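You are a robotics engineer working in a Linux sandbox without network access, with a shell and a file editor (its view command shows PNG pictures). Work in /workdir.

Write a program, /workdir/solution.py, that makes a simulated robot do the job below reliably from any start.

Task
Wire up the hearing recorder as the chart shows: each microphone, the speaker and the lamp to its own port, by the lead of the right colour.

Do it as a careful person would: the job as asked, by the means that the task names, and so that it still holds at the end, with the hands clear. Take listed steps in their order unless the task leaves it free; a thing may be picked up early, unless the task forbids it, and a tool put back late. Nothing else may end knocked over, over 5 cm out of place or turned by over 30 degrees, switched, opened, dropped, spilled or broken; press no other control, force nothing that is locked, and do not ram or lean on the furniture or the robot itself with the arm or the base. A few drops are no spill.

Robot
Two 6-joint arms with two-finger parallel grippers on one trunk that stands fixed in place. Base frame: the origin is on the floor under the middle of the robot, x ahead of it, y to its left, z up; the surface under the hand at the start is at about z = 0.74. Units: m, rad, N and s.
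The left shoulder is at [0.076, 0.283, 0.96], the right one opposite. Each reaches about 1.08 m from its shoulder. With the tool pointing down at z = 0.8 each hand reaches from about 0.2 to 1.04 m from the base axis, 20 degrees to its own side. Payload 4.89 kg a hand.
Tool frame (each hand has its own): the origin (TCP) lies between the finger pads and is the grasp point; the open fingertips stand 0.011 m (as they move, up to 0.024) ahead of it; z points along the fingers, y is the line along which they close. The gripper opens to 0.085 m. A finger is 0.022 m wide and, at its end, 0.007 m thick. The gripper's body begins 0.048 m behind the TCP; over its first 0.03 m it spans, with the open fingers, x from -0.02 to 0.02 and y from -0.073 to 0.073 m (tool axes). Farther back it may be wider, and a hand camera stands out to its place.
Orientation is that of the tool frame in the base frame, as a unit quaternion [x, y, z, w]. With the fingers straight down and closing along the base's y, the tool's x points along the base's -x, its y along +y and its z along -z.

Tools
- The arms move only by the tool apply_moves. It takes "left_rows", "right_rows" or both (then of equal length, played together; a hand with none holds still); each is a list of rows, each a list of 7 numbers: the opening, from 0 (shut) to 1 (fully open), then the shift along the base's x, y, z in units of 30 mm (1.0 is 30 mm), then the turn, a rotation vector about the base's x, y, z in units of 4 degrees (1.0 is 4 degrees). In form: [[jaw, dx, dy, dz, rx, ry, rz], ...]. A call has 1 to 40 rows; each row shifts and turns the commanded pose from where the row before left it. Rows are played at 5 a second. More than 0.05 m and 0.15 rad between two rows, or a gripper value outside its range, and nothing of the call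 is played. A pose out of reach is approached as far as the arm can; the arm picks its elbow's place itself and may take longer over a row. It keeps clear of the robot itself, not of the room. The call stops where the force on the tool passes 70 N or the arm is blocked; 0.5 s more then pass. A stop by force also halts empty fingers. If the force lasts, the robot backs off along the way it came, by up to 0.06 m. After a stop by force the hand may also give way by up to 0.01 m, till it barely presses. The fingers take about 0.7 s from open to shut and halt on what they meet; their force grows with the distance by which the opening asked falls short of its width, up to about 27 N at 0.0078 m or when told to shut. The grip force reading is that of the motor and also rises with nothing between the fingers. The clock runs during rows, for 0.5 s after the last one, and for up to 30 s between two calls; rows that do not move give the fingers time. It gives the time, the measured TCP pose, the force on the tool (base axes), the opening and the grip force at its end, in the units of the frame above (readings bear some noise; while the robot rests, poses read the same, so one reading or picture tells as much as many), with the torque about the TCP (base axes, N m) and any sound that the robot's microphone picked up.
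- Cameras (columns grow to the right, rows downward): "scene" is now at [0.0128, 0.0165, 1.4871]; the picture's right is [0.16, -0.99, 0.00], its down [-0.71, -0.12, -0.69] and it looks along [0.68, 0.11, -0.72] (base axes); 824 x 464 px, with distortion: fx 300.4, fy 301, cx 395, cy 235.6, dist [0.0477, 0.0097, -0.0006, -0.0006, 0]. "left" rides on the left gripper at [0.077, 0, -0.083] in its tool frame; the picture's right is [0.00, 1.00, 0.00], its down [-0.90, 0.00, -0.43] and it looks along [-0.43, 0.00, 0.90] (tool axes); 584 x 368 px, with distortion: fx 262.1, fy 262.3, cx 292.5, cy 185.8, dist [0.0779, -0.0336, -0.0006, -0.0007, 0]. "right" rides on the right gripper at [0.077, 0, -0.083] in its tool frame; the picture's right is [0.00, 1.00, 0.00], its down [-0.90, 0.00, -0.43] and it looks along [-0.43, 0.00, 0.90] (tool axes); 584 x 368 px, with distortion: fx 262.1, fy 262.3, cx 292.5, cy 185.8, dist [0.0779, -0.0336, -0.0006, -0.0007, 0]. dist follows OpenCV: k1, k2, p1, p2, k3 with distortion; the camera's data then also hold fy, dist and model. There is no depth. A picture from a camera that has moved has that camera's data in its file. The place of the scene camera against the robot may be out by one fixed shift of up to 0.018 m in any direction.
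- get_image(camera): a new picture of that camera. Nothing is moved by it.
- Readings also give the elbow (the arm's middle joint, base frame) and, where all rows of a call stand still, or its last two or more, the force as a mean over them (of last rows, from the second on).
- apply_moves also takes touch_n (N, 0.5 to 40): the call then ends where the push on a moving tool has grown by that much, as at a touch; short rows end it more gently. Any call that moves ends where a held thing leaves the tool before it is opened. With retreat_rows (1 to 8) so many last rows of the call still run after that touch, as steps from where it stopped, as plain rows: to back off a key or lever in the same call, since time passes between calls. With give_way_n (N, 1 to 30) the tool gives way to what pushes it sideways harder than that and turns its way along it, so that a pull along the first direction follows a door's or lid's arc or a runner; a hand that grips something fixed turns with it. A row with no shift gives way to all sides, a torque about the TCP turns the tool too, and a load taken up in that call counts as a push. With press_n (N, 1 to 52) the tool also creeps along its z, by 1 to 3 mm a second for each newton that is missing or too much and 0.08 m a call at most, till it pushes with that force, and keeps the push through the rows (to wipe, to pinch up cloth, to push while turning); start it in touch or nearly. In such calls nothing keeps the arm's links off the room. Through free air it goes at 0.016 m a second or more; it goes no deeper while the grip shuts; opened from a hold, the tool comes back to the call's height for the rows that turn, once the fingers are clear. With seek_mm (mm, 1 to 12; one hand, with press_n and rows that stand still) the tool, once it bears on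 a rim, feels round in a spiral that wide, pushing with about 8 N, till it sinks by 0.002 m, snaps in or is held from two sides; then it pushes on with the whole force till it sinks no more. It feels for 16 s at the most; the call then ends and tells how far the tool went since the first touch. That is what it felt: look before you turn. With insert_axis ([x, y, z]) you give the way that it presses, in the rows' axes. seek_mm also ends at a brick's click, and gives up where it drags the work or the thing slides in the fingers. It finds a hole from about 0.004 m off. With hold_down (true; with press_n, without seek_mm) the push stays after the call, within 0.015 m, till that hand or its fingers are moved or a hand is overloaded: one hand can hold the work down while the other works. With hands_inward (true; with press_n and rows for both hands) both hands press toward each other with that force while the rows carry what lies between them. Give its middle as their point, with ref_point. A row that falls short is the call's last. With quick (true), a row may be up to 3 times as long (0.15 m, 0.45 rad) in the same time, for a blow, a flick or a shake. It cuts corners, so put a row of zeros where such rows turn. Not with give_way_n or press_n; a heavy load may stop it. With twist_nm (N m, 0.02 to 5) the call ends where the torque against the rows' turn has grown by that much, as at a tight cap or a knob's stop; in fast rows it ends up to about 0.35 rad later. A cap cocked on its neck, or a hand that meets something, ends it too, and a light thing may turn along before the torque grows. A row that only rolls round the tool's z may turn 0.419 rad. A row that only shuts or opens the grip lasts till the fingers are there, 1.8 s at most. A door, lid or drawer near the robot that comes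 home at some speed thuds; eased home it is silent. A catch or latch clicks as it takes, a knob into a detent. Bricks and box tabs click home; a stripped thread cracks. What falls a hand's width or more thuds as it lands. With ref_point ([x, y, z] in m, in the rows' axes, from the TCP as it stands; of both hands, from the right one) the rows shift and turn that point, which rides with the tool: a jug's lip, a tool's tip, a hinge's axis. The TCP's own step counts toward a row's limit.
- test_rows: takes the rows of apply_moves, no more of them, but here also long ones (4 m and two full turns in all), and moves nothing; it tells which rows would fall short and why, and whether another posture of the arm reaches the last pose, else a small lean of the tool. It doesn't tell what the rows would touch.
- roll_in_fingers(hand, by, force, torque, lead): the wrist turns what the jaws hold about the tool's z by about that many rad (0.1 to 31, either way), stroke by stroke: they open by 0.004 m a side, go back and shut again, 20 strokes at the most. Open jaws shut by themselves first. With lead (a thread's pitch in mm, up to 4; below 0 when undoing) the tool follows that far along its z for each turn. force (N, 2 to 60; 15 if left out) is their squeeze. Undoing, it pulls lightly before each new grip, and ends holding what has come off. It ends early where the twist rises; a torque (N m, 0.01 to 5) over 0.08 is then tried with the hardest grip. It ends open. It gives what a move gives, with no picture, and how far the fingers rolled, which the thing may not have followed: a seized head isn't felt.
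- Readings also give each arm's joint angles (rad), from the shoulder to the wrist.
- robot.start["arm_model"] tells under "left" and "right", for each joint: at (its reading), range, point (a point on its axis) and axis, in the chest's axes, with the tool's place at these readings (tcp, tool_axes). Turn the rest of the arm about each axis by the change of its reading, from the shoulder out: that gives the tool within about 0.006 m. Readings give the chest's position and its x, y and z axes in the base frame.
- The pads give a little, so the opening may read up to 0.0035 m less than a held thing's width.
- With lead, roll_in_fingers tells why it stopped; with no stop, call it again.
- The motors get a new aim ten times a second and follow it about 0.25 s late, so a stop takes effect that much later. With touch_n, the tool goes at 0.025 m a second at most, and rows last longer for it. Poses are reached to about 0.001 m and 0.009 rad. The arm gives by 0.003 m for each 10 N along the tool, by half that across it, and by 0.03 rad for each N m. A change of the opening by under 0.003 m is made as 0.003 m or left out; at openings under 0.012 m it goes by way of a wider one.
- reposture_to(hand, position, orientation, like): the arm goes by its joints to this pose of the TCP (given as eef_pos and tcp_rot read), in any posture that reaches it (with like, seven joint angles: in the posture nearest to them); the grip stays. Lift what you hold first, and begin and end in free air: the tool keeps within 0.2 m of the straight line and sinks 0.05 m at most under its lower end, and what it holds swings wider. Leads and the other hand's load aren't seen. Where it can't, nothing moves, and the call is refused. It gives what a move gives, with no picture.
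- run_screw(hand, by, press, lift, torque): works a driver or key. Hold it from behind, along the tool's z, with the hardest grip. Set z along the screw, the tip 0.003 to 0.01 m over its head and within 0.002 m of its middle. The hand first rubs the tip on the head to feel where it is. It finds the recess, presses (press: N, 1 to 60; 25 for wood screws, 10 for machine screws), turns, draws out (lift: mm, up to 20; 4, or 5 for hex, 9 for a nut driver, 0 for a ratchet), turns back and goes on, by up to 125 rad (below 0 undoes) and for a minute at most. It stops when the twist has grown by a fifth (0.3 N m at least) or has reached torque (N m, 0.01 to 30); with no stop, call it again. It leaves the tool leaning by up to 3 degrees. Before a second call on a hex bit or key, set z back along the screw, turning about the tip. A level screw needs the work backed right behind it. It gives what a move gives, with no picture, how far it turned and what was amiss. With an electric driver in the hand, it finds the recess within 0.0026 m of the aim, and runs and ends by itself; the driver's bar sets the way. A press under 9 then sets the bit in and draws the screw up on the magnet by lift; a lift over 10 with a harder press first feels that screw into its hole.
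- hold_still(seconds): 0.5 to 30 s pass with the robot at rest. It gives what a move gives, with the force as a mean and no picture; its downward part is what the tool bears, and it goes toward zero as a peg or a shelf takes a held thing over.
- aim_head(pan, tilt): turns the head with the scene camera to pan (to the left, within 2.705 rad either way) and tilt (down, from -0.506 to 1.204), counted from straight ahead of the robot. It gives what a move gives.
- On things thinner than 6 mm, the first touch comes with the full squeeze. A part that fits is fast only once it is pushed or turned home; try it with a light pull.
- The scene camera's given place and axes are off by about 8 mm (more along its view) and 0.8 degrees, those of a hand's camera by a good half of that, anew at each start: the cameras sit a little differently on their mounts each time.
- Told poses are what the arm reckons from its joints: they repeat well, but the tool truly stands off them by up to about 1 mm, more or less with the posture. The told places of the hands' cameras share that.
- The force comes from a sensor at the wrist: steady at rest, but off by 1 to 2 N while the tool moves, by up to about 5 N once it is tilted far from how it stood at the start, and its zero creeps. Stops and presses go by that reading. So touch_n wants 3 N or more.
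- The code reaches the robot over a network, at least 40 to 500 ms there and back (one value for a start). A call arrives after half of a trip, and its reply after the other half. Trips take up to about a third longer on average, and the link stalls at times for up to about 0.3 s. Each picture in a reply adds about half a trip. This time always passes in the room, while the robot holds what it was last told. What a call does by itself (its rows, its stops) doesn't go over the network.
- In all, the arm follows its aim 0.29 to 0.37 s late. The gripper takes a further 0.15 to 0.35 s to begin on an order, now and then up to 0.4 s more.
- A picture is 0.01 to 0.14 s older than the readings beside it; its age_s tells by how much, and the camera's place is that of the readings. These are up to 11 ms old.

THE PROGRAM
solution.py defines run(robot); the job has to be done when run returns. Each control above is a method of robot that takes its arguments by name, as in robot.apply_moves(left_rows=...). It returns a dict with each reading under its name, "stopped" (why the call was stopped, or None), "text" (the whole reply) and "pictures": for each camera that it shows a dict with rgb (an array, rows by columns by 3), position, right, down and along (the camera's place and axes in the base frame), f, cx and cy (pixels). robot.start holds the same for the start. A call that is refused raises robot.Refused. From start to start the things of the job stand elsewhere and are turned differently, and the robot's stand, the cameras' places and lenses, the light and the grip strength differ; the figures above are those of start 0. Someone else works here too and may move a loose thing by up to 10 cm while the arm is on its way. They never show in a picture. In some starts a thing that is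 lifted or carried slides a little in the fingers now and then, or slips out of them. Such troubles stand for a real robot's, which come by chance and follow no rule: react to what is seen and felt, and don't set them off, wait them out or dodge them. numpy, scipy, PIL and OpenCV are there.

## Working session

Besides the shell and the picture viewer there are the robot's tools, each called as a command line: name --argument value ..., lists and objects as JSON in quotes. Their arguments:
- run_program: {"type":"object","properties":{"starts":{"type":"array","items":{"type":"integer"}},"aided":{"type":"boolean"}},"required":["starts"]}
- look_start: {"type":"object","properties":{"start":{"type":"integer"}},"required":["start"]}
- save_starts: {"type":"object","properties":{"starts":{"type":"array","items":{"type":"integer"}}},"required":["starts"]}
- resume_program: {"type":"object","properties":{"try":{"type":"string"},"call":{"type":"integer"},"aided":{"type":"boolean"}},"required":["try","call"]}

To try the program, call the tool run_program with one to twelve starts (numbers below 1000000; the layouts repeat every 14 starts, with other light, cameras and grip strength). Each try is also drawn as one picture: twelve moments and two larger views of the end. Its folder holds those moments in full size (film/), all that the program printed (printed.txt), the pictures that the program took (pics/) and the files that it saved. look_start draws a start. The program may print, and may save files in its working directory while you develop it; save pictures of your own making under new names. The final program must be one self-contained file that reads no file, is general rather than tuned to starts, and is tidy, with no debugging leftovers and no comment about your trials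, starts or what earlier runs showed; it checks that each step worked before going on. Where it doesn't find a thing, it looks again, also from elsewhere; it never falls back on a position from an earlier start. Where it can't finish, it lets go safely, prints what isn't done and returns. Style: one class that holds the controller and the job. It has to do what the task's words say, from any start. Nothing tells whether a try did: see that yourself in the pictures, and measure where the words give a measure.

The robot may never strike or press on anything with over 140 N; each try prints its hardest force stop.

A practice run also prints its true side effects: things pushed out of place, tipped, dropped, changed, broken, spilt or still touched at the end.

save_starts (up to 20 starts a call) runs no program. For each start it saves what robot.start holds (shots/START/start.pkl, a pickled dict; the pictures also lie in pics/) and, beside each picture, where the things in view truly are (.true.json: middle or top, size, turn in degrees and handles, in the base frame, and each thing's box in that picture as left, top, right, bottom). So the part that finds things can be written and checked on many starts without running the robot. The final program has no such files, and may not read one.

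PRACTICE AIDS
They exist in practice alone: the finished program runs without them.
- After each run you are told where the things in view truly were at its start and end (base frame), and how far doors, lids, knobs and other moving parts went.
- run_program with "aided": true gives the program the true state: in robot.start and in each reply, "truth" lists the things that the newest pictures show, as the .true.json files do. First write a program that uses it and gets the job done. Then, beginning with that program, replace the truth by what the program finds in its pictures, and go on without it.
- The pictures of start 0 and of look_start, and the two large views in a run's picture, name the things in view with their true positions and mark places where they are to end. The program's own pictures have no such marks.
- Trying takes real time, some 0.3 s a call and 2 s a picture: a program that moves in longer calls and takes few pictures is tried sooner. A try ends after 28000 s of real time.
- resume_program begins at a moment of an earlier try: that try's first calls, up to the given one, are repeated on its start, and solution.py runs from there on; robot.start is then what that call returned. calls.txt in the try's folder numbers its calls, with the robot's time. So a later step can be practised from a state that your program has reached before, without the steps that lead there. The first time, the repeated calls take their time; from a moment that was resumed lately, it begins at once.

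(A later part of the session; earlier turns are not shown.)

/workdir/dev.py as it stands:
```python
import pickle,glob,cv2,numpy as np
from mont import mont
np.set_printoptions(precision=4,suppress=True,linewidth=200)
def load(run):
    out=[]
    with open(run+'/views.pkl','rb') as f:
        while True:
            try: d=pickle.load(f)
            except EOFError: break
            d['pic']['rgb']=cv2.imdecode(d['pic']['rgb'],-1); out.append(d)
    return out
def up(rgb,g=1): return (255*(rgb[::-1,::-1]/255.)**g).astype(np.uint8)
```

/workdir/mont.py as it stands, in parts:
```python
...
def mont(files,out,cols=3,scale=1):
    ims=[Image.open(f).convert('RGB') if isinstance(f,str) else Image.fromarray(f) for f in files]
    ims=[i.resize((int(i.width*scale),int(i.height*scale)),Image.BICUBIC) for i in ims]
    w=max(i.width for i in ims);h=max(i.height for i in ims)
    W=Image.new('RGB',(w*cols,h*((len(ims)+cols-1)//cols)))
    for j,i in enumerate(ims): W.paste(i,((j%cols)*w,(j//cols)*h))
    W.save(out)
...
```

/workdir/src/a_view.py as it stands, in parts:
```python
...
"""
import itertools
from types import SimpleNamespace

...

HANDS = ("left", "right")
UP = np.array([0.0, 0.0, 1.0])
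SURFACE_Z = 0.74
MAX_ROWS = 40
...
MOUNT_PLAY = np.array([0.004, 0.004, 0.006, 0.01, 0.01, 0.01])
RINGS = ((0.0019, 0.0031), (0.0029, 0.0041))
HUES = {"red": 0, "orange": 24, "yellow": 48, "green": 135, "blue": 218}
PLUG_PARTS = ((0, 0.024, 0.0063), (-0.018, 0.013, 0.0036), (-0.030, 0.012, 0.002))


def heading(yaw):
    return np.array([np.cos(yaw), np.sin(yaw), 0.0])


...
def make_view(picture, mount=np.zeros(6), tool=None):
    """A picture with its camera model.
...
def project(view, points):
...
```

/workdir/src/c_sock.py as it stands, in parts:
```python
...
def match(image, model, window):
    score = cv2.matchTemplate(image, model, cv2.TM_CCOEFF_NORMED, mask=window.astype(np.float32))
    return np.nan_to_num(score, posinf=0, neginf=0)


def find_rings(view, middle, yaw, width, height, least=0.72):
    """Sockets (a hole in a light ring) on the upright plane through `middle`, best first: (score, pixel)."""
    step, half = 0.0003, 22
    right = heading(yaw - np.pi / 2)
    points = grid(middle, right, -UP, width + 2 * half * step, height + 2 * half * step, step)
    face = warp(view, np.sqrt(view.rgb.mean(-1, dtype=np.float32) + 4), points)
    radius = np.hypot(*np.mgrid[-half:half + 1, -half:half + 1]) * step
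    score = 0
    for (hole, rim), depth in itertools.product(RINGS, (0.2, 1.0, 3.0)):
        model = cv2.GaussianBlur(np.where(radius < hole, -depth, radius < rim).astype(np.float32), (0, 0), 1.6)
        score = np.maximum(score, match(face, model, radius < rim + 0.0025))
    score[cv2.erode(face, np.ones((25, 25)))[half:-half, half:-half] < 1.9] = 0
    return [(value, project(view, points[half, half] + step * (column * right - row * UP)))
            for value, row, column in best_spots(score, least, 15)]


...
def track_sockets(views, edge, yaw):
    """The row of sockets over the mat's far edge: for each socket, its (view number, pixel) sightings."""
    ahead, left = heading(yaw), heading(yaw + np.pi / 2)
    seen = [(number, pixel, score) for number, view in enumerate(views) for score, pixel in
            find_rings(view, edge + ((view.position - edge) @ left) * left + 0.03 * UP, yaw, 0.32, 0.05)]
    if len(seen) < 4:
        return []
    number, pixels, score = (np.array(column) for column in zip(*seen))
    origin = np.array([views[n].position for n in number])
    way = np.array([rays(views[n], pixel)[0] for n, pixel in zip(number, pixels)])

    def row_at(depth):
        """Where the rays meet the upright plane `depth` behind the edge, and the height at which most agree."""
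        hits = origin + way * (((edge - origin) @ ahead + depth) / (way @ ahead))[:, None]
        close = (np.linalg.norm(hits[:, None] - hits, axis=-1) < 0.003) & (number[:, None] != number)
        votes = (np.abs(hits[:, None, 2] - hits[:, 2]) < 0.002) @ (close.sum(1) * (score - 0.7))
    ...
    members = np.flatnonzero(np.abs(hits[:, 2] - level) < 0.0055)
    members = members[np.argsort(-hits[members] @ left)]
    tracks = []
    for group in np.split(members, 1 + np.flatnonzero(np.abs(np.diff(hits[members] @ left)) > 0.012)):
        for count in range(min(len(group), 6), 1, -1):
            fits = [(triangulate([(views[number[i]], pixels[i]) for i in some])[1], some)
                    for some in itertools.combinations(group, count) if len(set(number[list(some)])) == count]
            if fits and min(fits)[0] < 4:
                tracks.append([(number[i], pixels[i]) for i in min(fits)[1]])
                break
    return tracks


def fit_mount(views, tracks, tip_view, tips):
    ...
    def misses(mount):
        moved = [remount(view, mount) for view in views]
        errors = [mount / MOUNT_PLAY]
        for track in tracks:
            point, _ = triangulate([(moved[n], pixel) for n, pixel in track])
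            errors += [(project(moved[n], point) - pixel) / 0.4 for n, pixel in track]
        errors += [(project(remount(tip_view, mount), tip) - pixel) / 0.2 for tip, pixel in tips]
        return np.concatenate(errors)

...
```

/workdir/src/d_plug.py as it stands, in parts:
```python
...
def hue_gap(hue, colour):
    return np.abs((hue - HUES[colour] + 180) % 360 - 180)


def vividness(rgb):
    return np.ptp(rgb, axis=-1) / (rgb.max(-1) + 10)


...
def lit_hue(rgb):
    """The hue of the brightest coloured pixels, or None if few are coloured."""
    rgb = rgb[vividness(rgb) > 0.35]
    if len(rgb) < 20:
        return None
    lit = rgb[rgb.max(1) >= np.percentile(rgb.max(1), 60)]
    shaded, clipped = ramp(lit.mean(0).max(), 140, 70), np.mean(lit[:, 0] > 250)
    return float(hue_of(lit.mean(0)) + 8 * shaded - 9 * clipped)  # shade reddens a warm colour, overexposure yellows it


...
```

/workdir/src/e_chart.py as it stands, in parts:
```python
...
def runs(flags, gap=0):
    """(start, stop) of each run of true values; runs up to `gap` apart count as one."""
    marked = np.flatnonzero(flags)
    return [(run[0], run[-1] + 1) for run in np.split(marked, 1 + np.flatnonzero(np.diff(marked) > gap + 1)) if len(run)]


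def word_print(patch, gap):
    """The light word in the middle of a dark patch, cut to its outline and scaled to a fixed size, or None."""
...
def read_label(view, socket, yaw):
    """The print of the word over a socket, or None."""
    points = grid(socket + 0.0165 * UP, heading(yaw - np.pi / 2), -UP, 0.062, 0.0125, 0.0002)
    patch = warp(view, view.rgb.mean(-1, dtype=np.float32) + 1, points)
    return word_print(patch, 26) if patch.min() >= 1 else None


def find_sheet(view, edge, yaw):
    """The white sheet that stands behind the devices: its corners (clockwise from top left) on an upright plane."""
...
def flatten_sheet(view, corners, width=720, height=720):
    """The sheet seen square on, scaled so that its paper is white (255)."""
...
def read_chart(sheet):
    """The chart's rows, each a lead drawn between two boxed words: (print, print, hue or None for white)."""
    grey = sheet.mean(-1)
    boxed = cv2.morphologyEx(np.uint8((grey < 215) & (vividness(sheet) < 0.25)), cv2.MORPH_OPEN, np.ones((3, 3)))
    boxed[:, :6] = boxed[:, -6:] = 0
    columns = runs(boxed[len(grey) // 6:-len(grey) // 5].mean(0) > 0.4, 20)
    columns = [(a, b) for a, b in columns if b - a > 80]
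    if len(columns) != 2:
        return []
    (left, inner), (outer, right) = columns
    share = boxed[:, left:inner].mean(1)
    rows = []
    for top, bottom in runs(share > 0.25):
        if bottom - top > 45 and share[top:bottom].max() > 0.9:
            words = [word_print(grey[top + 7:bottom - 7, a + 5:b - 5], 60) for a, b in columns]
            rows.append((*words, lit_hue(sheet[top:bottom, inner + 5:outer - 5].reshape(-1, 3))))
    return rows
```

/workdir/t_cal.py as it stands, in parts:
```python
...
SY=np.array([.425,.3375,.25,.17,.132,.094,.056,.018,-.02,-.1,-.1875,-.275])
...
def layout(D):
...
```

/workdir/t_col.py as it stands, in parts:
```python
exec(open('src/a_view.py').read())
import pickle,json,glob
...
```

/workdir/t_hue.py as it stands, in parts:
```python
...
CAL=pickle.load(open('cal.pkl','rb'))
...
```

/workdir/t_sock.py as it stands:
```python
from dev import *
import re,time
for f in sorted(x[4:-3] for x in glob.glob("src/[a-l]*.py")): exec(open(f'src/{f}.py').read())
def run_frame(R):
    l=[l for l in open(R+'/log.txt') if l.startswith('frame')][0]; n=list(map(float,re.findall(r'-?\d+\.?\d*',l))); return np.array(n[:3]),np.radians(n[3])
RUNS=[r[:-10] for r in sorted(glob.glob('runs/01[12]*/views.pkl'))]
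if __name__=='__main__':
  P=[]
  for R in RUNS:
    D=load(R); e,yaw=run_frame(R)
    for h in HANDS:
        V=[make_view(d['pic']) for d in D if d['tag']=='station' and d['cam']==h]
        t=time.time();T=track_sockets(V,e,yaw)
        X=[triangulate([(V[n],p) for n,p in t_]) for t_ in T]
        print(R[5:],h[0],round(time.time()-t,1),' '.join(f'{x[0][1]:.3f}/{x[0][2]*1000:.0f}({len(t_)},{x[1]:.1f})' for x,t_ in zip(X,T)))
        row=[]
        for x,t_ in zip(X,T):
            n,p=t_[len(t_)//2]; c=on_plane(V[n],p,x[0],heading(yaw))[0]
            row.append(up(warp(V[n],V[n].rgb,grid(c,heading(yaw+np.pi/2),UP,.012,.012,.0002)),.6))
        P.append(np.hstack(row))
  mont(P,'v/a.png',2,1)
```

View /workdir/v/a.png

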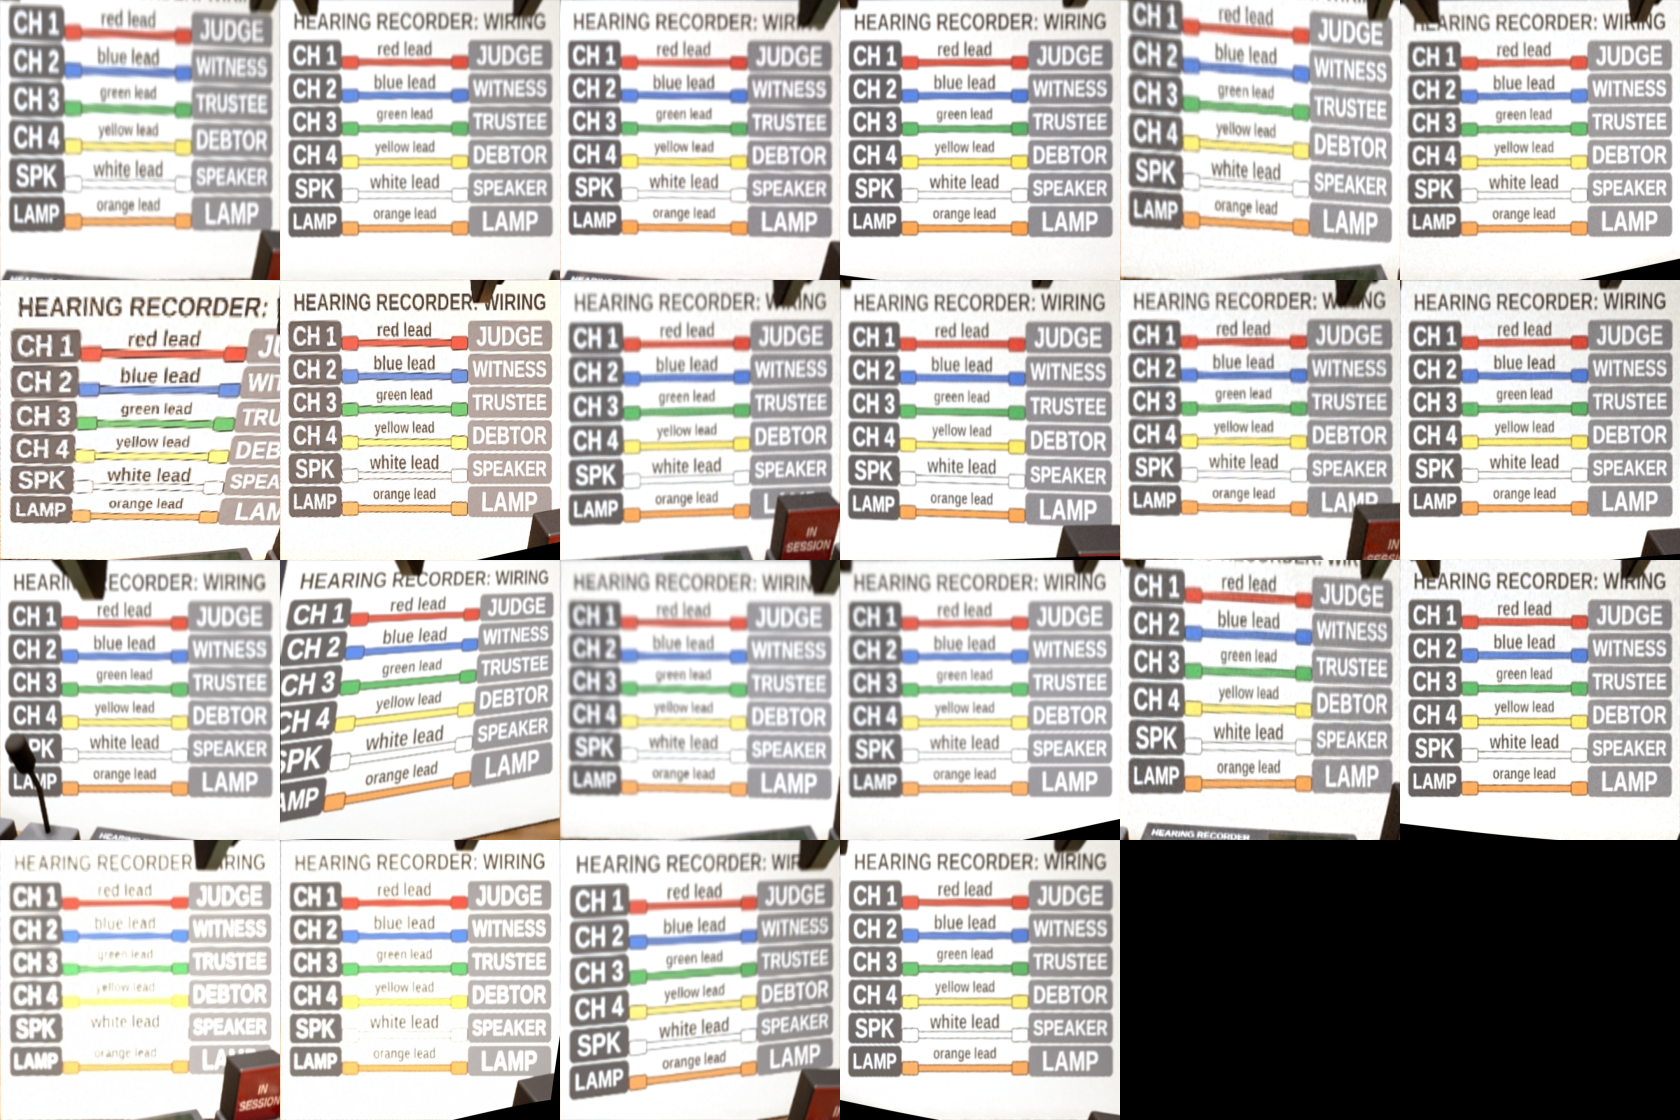

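```bash
cd /workdir && python - <<'E'
s=open('/workdir/src/d_plug.py').read()
s=s.replace('''    rgb = rgb[vividness(rgb) > 0.35]
    if len(rgb) < 20:
        return None
''','''    vivid = vividness(rgb) > 0.35
    if vivid.mean() < 0.04:
        return None
    rgb = rgb[vivid]
''')
open('/workdir/src/d_plug.py','w').write(s)
s=open('/workdir/src/e_chart.py').read()
i=s.index('    share = boxed[:, left:inner]')
s=s[:i]+'''    shade = ndimage.gaussian_filter1d(np.percentile(grey[:, left + 5:inner - 5], 12, axis=1), 1.5)
    ink = np.percentile(shade, 25)
    rows = []
    for top, bottom in runs((shade < ink + 0.17 * (255 - ink)) & (boxed[:, left:inner].mean(1) > 0.2)):
        if 45 < bottom - top < 130 and boxed[top:bottom, outer:right].mean() > 0.35:
            words = [word_print(grey[top + 3:bottom - 3, a + 5:b - 5], 60) for a, b in columns]
            if all(word is not None for word in words):
                rows.append((*words, lit_hue(sheet[top:bottom, inner + 5:outer - 5])))
    return rows


def name_colours(hues):
    """A different lead colour for each hue of the chart; None if they don't fit."""
    names = [*HUES, "white"]
    gaps = np.array([[hue_gap(hue, name) if hue is not None and name in HUES else 90 * (name in HUES or hue is not None)
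                      for name in names] for hue in hues])
    rows, picks = linear_sum_assignment(gaps ** 2)
    return [names[pick] for pick in picks] if len(rows) == len(hues) and gaps[rows, picks].max() < 35 else None


def match_words(likeness):
    """For each word of the chart (rows, two for each lead) its socket (columns), and by how much that reading leads."""
    words, sockets = linear_sum_assignment(-likeness)
    total = likeness[words, sockets].sum()
    lead = likeness[words, sockets].min() - 0.3
    for word, socket in zip(words, sockets):
        barred = likeness.copy()
        barred[[word, word ^ 1], socket] = -1
        lead = min(lead, total - barred[linear_sum_assignment(-barred)].sum())
    return sockets, lead
'''
open('/workdir/src/e_chart.py','w').write(s)
E
cat > t_chart.py <<'E'
from t_hue import *
P=[];W=[]
WANT=[3,0,4,2,5,1,6,10,7,11,8,9]
for R in RUNS:
    D=load(R); e,yaw=run_frame(R); back,th=layout(D)
    L=[[] for _ in SY]
    for h in HANDS:
        for x in CAL[R,h][1]:
            k=np.abs(back(x)[1]-SY).argmin()
            for d in D:
                if d['tag']=='station' and d['cam']==h:
                    v=make_view(d['pic'],CAL[R,h][0],d['tool'])
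                    if abs((v.position-x)@heading(th+np.pi/2))<.09:
                        w=read_label(v,x,th)
                        if w is not None: L[k].append(w)
    print(R[14:],[len(l) for l in L],end=' ')
    shown=0
    for d in D:
      if d['tag']=='chart':
        h=d['cam'];v=make_view(d['pic'],CAL[R,h][0],d['tool'])
        c=find_sheet(v,e,yaw)
        s=flatten_sheet(v,c); rows=read_chart(s)
        if len(rows)!=6: print(d['n'],'rows',len(rows),end=' | '); continue
        words=[w for r in rows for w in r[:2]]
        K=np.array([[max([w@x for x in l],default=0) for l in L] for w in words])
        so,lead=match_words(K); ok=all(set(so[i:i+2])==set(WANT[i:i+2]) for i in range(0,12,2))
        print(d['n'],'OK' if ok else 'WRONG',round(lead,2),round(K[range(12),so].min(),2),''.join(n[0] for n in name_colours([r[2] for r in rows]) or '-'),end=' | ')
        if d['n'] in(14,22) and not shown:
            shown=1; W.append(np.hstack([w.reshape(16,72) for w in words])); W.append(np.hstack([max(L[k],key=lambda x:x@w).reshape(16,72) if L[k] else np.zeros((16,72)) for k,w in zip(WANT,words)]))
    print()
mont([np.clip(128+np.vstack(W)*1700,0,255).astype(np.uint8)],'v/a.png',1,2)
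E
rm -f v/a.png; python t_chart.py
```

```text
0 [2, 2, 2, 2, 4, 5, 5, 4, 3, 2, 2, 2] 13 OK 0.09 0.46 rbgywo | 14 OK 0.12 0.95 rbgywo | 21 OK 0.1 0.77 rbgywo | 22 OK 0.12 0.93 rbgywo | 
14 [2, 2, 2, 3, 4, 5, 5, 4, 2, 2, 2, 2] 13 OK 0.15 0.94 rbgywo | 14 OK 0.15 0.92 rbgywo | 21 OK 0.12 0.9 rbgywo | 22 OK 0.13 0.92 rbgywo | 
16 [2, 2, 2, 2, 4, 5, 5, 4, 2, 2, 2, 2] 13 OK 0.11 0.74 rbgywo | 14 OK 0.15 0.95 rbgywo | 21 OK -0.35 -0.05 - | 22 OK 0.13 0.96 rbgywo | 
17 [2, 2, 2, 2, 4, 5, 5, 4, 3, 2, 2, 2] 13 OK -0.28 0.02 rbgywo | 14 OK 0.13 0.95 rbgywo | 21 WRONG -0.23 0.07 rbgywo | 22 OK 0.15 0.97 rbgywo | 
19 [2, 3, 1, 3, 4, 4, 4, 5, 4, 2, 2, 2] 13 rows 0 | 14 OK 0.14 0.85 rbgywo | 21 rows 5 | 22 OK 0.12 0.9 rbgywo | 
35 [2, 3, 2, 2, 4, 5, 5, 4, 3, 2, 2, 2] 13 OK 0.16 0.86 rbgywo | 14 OK 0.16 0.95 rbgywo | 21 OK 0.14 0.75 rbgywo | 22 OK 0.14 0.97 rbgywo | 
41 [2, 3, 2, 2, 4, 5, 4, 4, 4, 2, 2, 2] 13 rows 4 | 14 WRONG -0.3 0.0 rbgywo | 21 OK -0.07 0.23 rbgywo | 22 rows 3 | 
50 [2, 2, 2, 2, 4, 5, 5, 4, 2, 2, 2, 2] 13 OK -0.36 -0.06 rbgywo | 14 OK 0.16 0.88 rbgywo | 21 OK 0.09 0.84 rbgywo | 22 OK 0.09 0.93 rbgywo | 
52 [2, 2, 2, 4, 4, 5, 5, 4, 2, 1, 3, 2] 13 rows 7 | 14 OK -0.21 0.09 rbgywo | 21 OK 0.11 0.65 rbgywo | 22 OK 0.15 0.96 rbgywo | 
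54 [2, 2, 2, 4, 4, 5, 5, 4, 2, 2, 3, 2] 13 rows 0 | 14 OK 0.12 0.98 rbgywo | 21 OK -0.42 -0.12 rbgywo | 22 OK 0.12 0.94 rbgywo | 
57 [2, 2, 2, 2, 4, 5, 5, 4, 2, 2, 2, 2] 13 OK -0.14 0.16 rbgywo | 14 OK 0.12 0.95 rbgywo | 21 rows 4 | 22 OK 0.14 0.93 rbgywo | 
```

View /workdir/v/a.png

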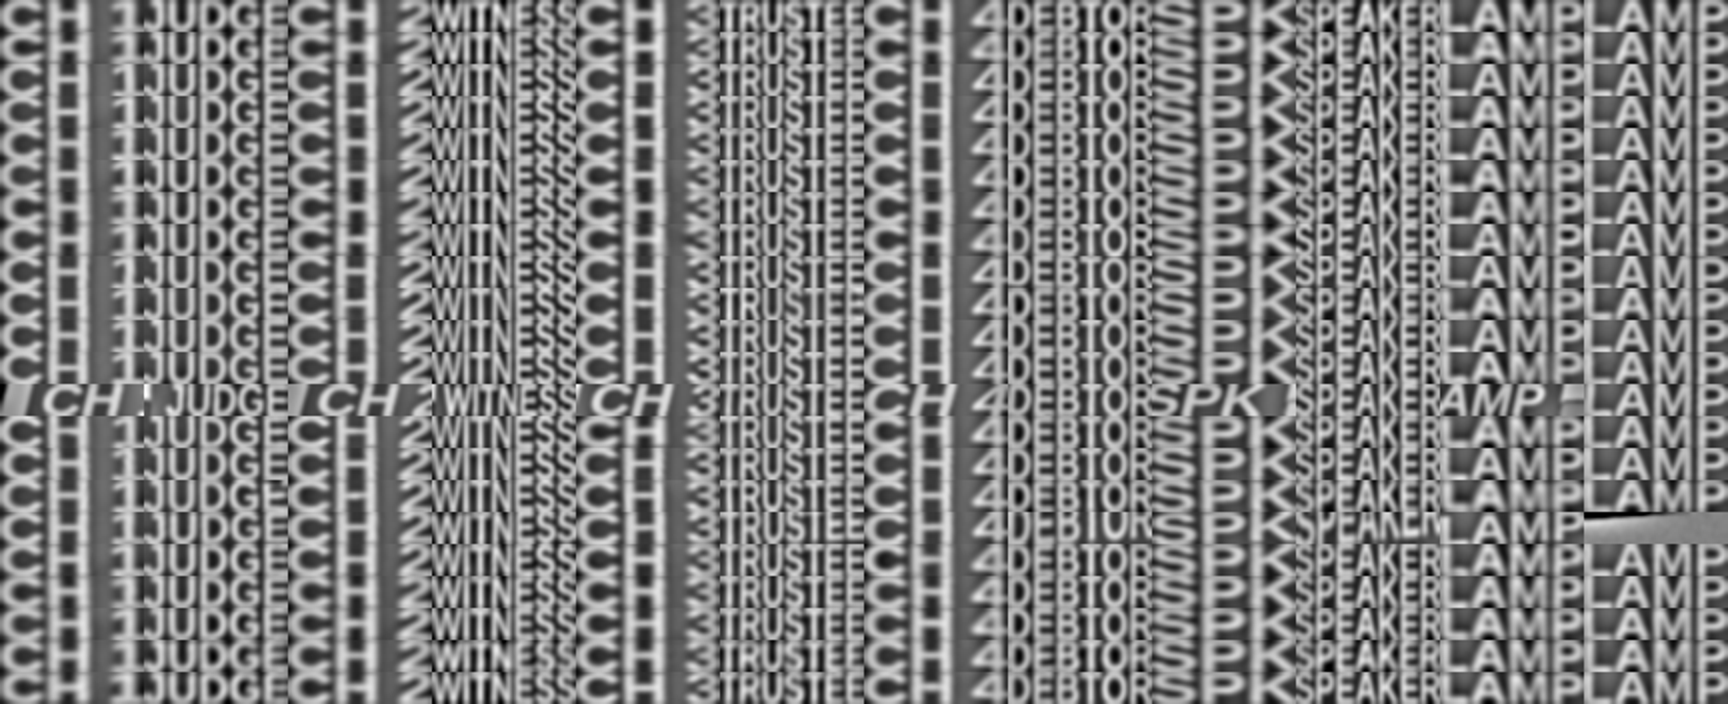

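```bash
cd /workdir && python - <<'E'
s=open('src/e_chart.py').read()
s=s.replace("lead = likeness[words, sockets].min() - 0.3","lead = likeness[words, sockets].min() - 0.55")
open('src/e_chart.py','w').write(s)

s=open('src/c_sock.py').read()
s=s.replace('''    """Sockets (a hole in a light ring) on the upright plane through `middle`, best first: (score, pixel)."""''','''    """Sockets (a hole in a light ring) on the upright plane through `middle`, best first: (score, pixel, kind)."""''')
s=s.replace('''    score = 0
    for (hole, rim), depth in itertools.product(RINGS, (0.2, 1.0, 3.0)):
        model = cv2.GaussianBlur(np.where(radius < hole, -depth, radius < rim).astype(np.float32), (0, 0), 1.6)
        score = np.maximum(score, match(face, model, radius < rim + 0.0025))
''','''    kinds = [0] * len(SOCKET_KINDS)
    for (kind, (hole, rim, _)), depth in itertools.product(enumerate(SOCKET_KINDS), (0.2, 1.0, 3.0)):
        model = cv2.GaussianBlur(np.where(radius < hole, -depth, radius < rim).astype(np.float32), (0, 0), 1.6)
        kinds[kind] = np.maximum(kinds[kind], match(face, model, radius < rim + 0.0025))
    score, kind = np.max(kinds, 0), np.argmax(kinds, 0)
''')
s=s.replace('''    return [(value, project(view, points[half, half] + step * (column * right - row * UP)))
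''','''    return [(value, project(view, points[half, half] + step * (column * right - row * UP)), kind[round(row), round(column)])
''')
s=s.replace('''for each socket, its (view number, pixel) sightings."""''','''for each, its kind and its (view number, pixel) sightings."""''')
s=s.replace('''[(number, pixel, score) for number, view in enumerate(views) for score, pixel in''','''[(number, *ring) for number, view in enumerate(views) for ring in''')
s=s.replace("number, pixels, score = (","number, score, pixels, kind = (")
s=s.replace('''                tracks.append([(number[i], pixels[i]) for i in min(fits)[1]])
''','''                best = list(min(fits)[1])
                tracks.append((np.bincount(kind[best], score[best]).argmax(), list(zip(number[best], pixels[best]))))
''')
s=s.replace("        for track in tracks:\n","        for _, track in tracks:\n")
open('src/c_sock.py','w').write(s)

s=open('src/a_view.py').read()
s=s.replace("RINGS = ((0.0019, 0.0031), (0.0029, 0.0041))","SOCKET_KINDS = ((0.0019, 0.0031, 0.014), (0.0029, 0.0041, 0.010))  # radius of hole and ring, length of the pin")
s=s.replace('''HANDS = ("left", "right")
''','''HANDS = ("left", "right")
SIDE = {"left": 1, "right": -1}
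''')
s=s.replace('''(-0.030, 0.012, 0.002))
''','''(-0.030, 0.012, 0.002))
PLUG_LENGTH, PLUG_WIDTH = 0.023, 0.013
LEAN = np.radians(20)
GRIP_BACK, GRIP_RISE = 0.0085, 0.0207
PICK_OPENING = 0.025
''')
s=s.replace("import itertools\n","import functools\nimport itertools\n")
open('src/a_view.py','w').write(s)
E
cat > src/f_plan.py <<'E'


# The order of work

def cluster(sightings, reach):
    """Sightings of plugs, grouped by place, the best-supported group first."""
    groups = []
    for plug in sorted(sightings, key=lambda plug: -plug.score):
        near = [group for group in groups if np.linalg.norm(group[0].place - plug.place) < reach]
        if near:
            near[0].append(plug)
        else:
            groups.append([plug])
    return sorted(groups, key=lambda group: -sum(plug.score - 0.5 for plug in group))


def best_order(starts, goals, done):
    """The order of plugging that keeps cables off the loose plugs and leaves each lead uncrossed.

    `starts` and `goals` are the ends' places across the mat; ends 2n and 2n + 1 belong to one lead.
    """
    def trouble(end, seated):
        now = [goals[other] if other in seated else starts[other] for other in range(len(goals))]
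        cost = 0
        for other in seated:
            cost += 4 * max(0, 1 - abs(now[end] - now[other]) / 0.04) ** 2
            cost += other // 2 != end // 2 and (now[end] - now[other]) * (now[end] - now[other ^ 1]) < 0
        if end ^ 1 not in seated:
            span = (goals[end] - now[end ^ 1]) * np.sign(goals[end] - goals[end ^ 1])
            cost += 6 * (span < 0) + 5 * abs(goals[end] - now[end])
        return cost

    @functools.cache
    def finish(seated):
        options = [(trouble(end, seated) + finish(seated | {end})[0], (end, *finish(seated | {end})[1]))
                   for end in range(len(goals)) if end not in seated]
        return min(options, default=(0, ()))

    return finish(frozenset(done))[1]
E
cat > t_o.py <<'E'
from t_sock import *
N='CH1 JUDGE CH2 WIT CH3 TRU CH4 DEB SPK SPEAKER LP LAMP'.split()
t=time.time();o=best_order([.234,.306,.364,.436,.104,.176,.046,-.026,-.214,-.286,-.084,-.156],[.17,.425,.132,.25,.094,.3375,.056,-.1875,.018,-.275,-.02,-.1],[]);print([N[i] for i in o],time.time()-t)
E
python t_o.py
```

```text
['TRU', 'CH1', 'CH2', 'WIT', 'JUDGE', 'DEB', 'SPEAKER', 'LP', 'LAMP', 'CH3', 'CH4', 'SPK'] 0.11098217964172363
```

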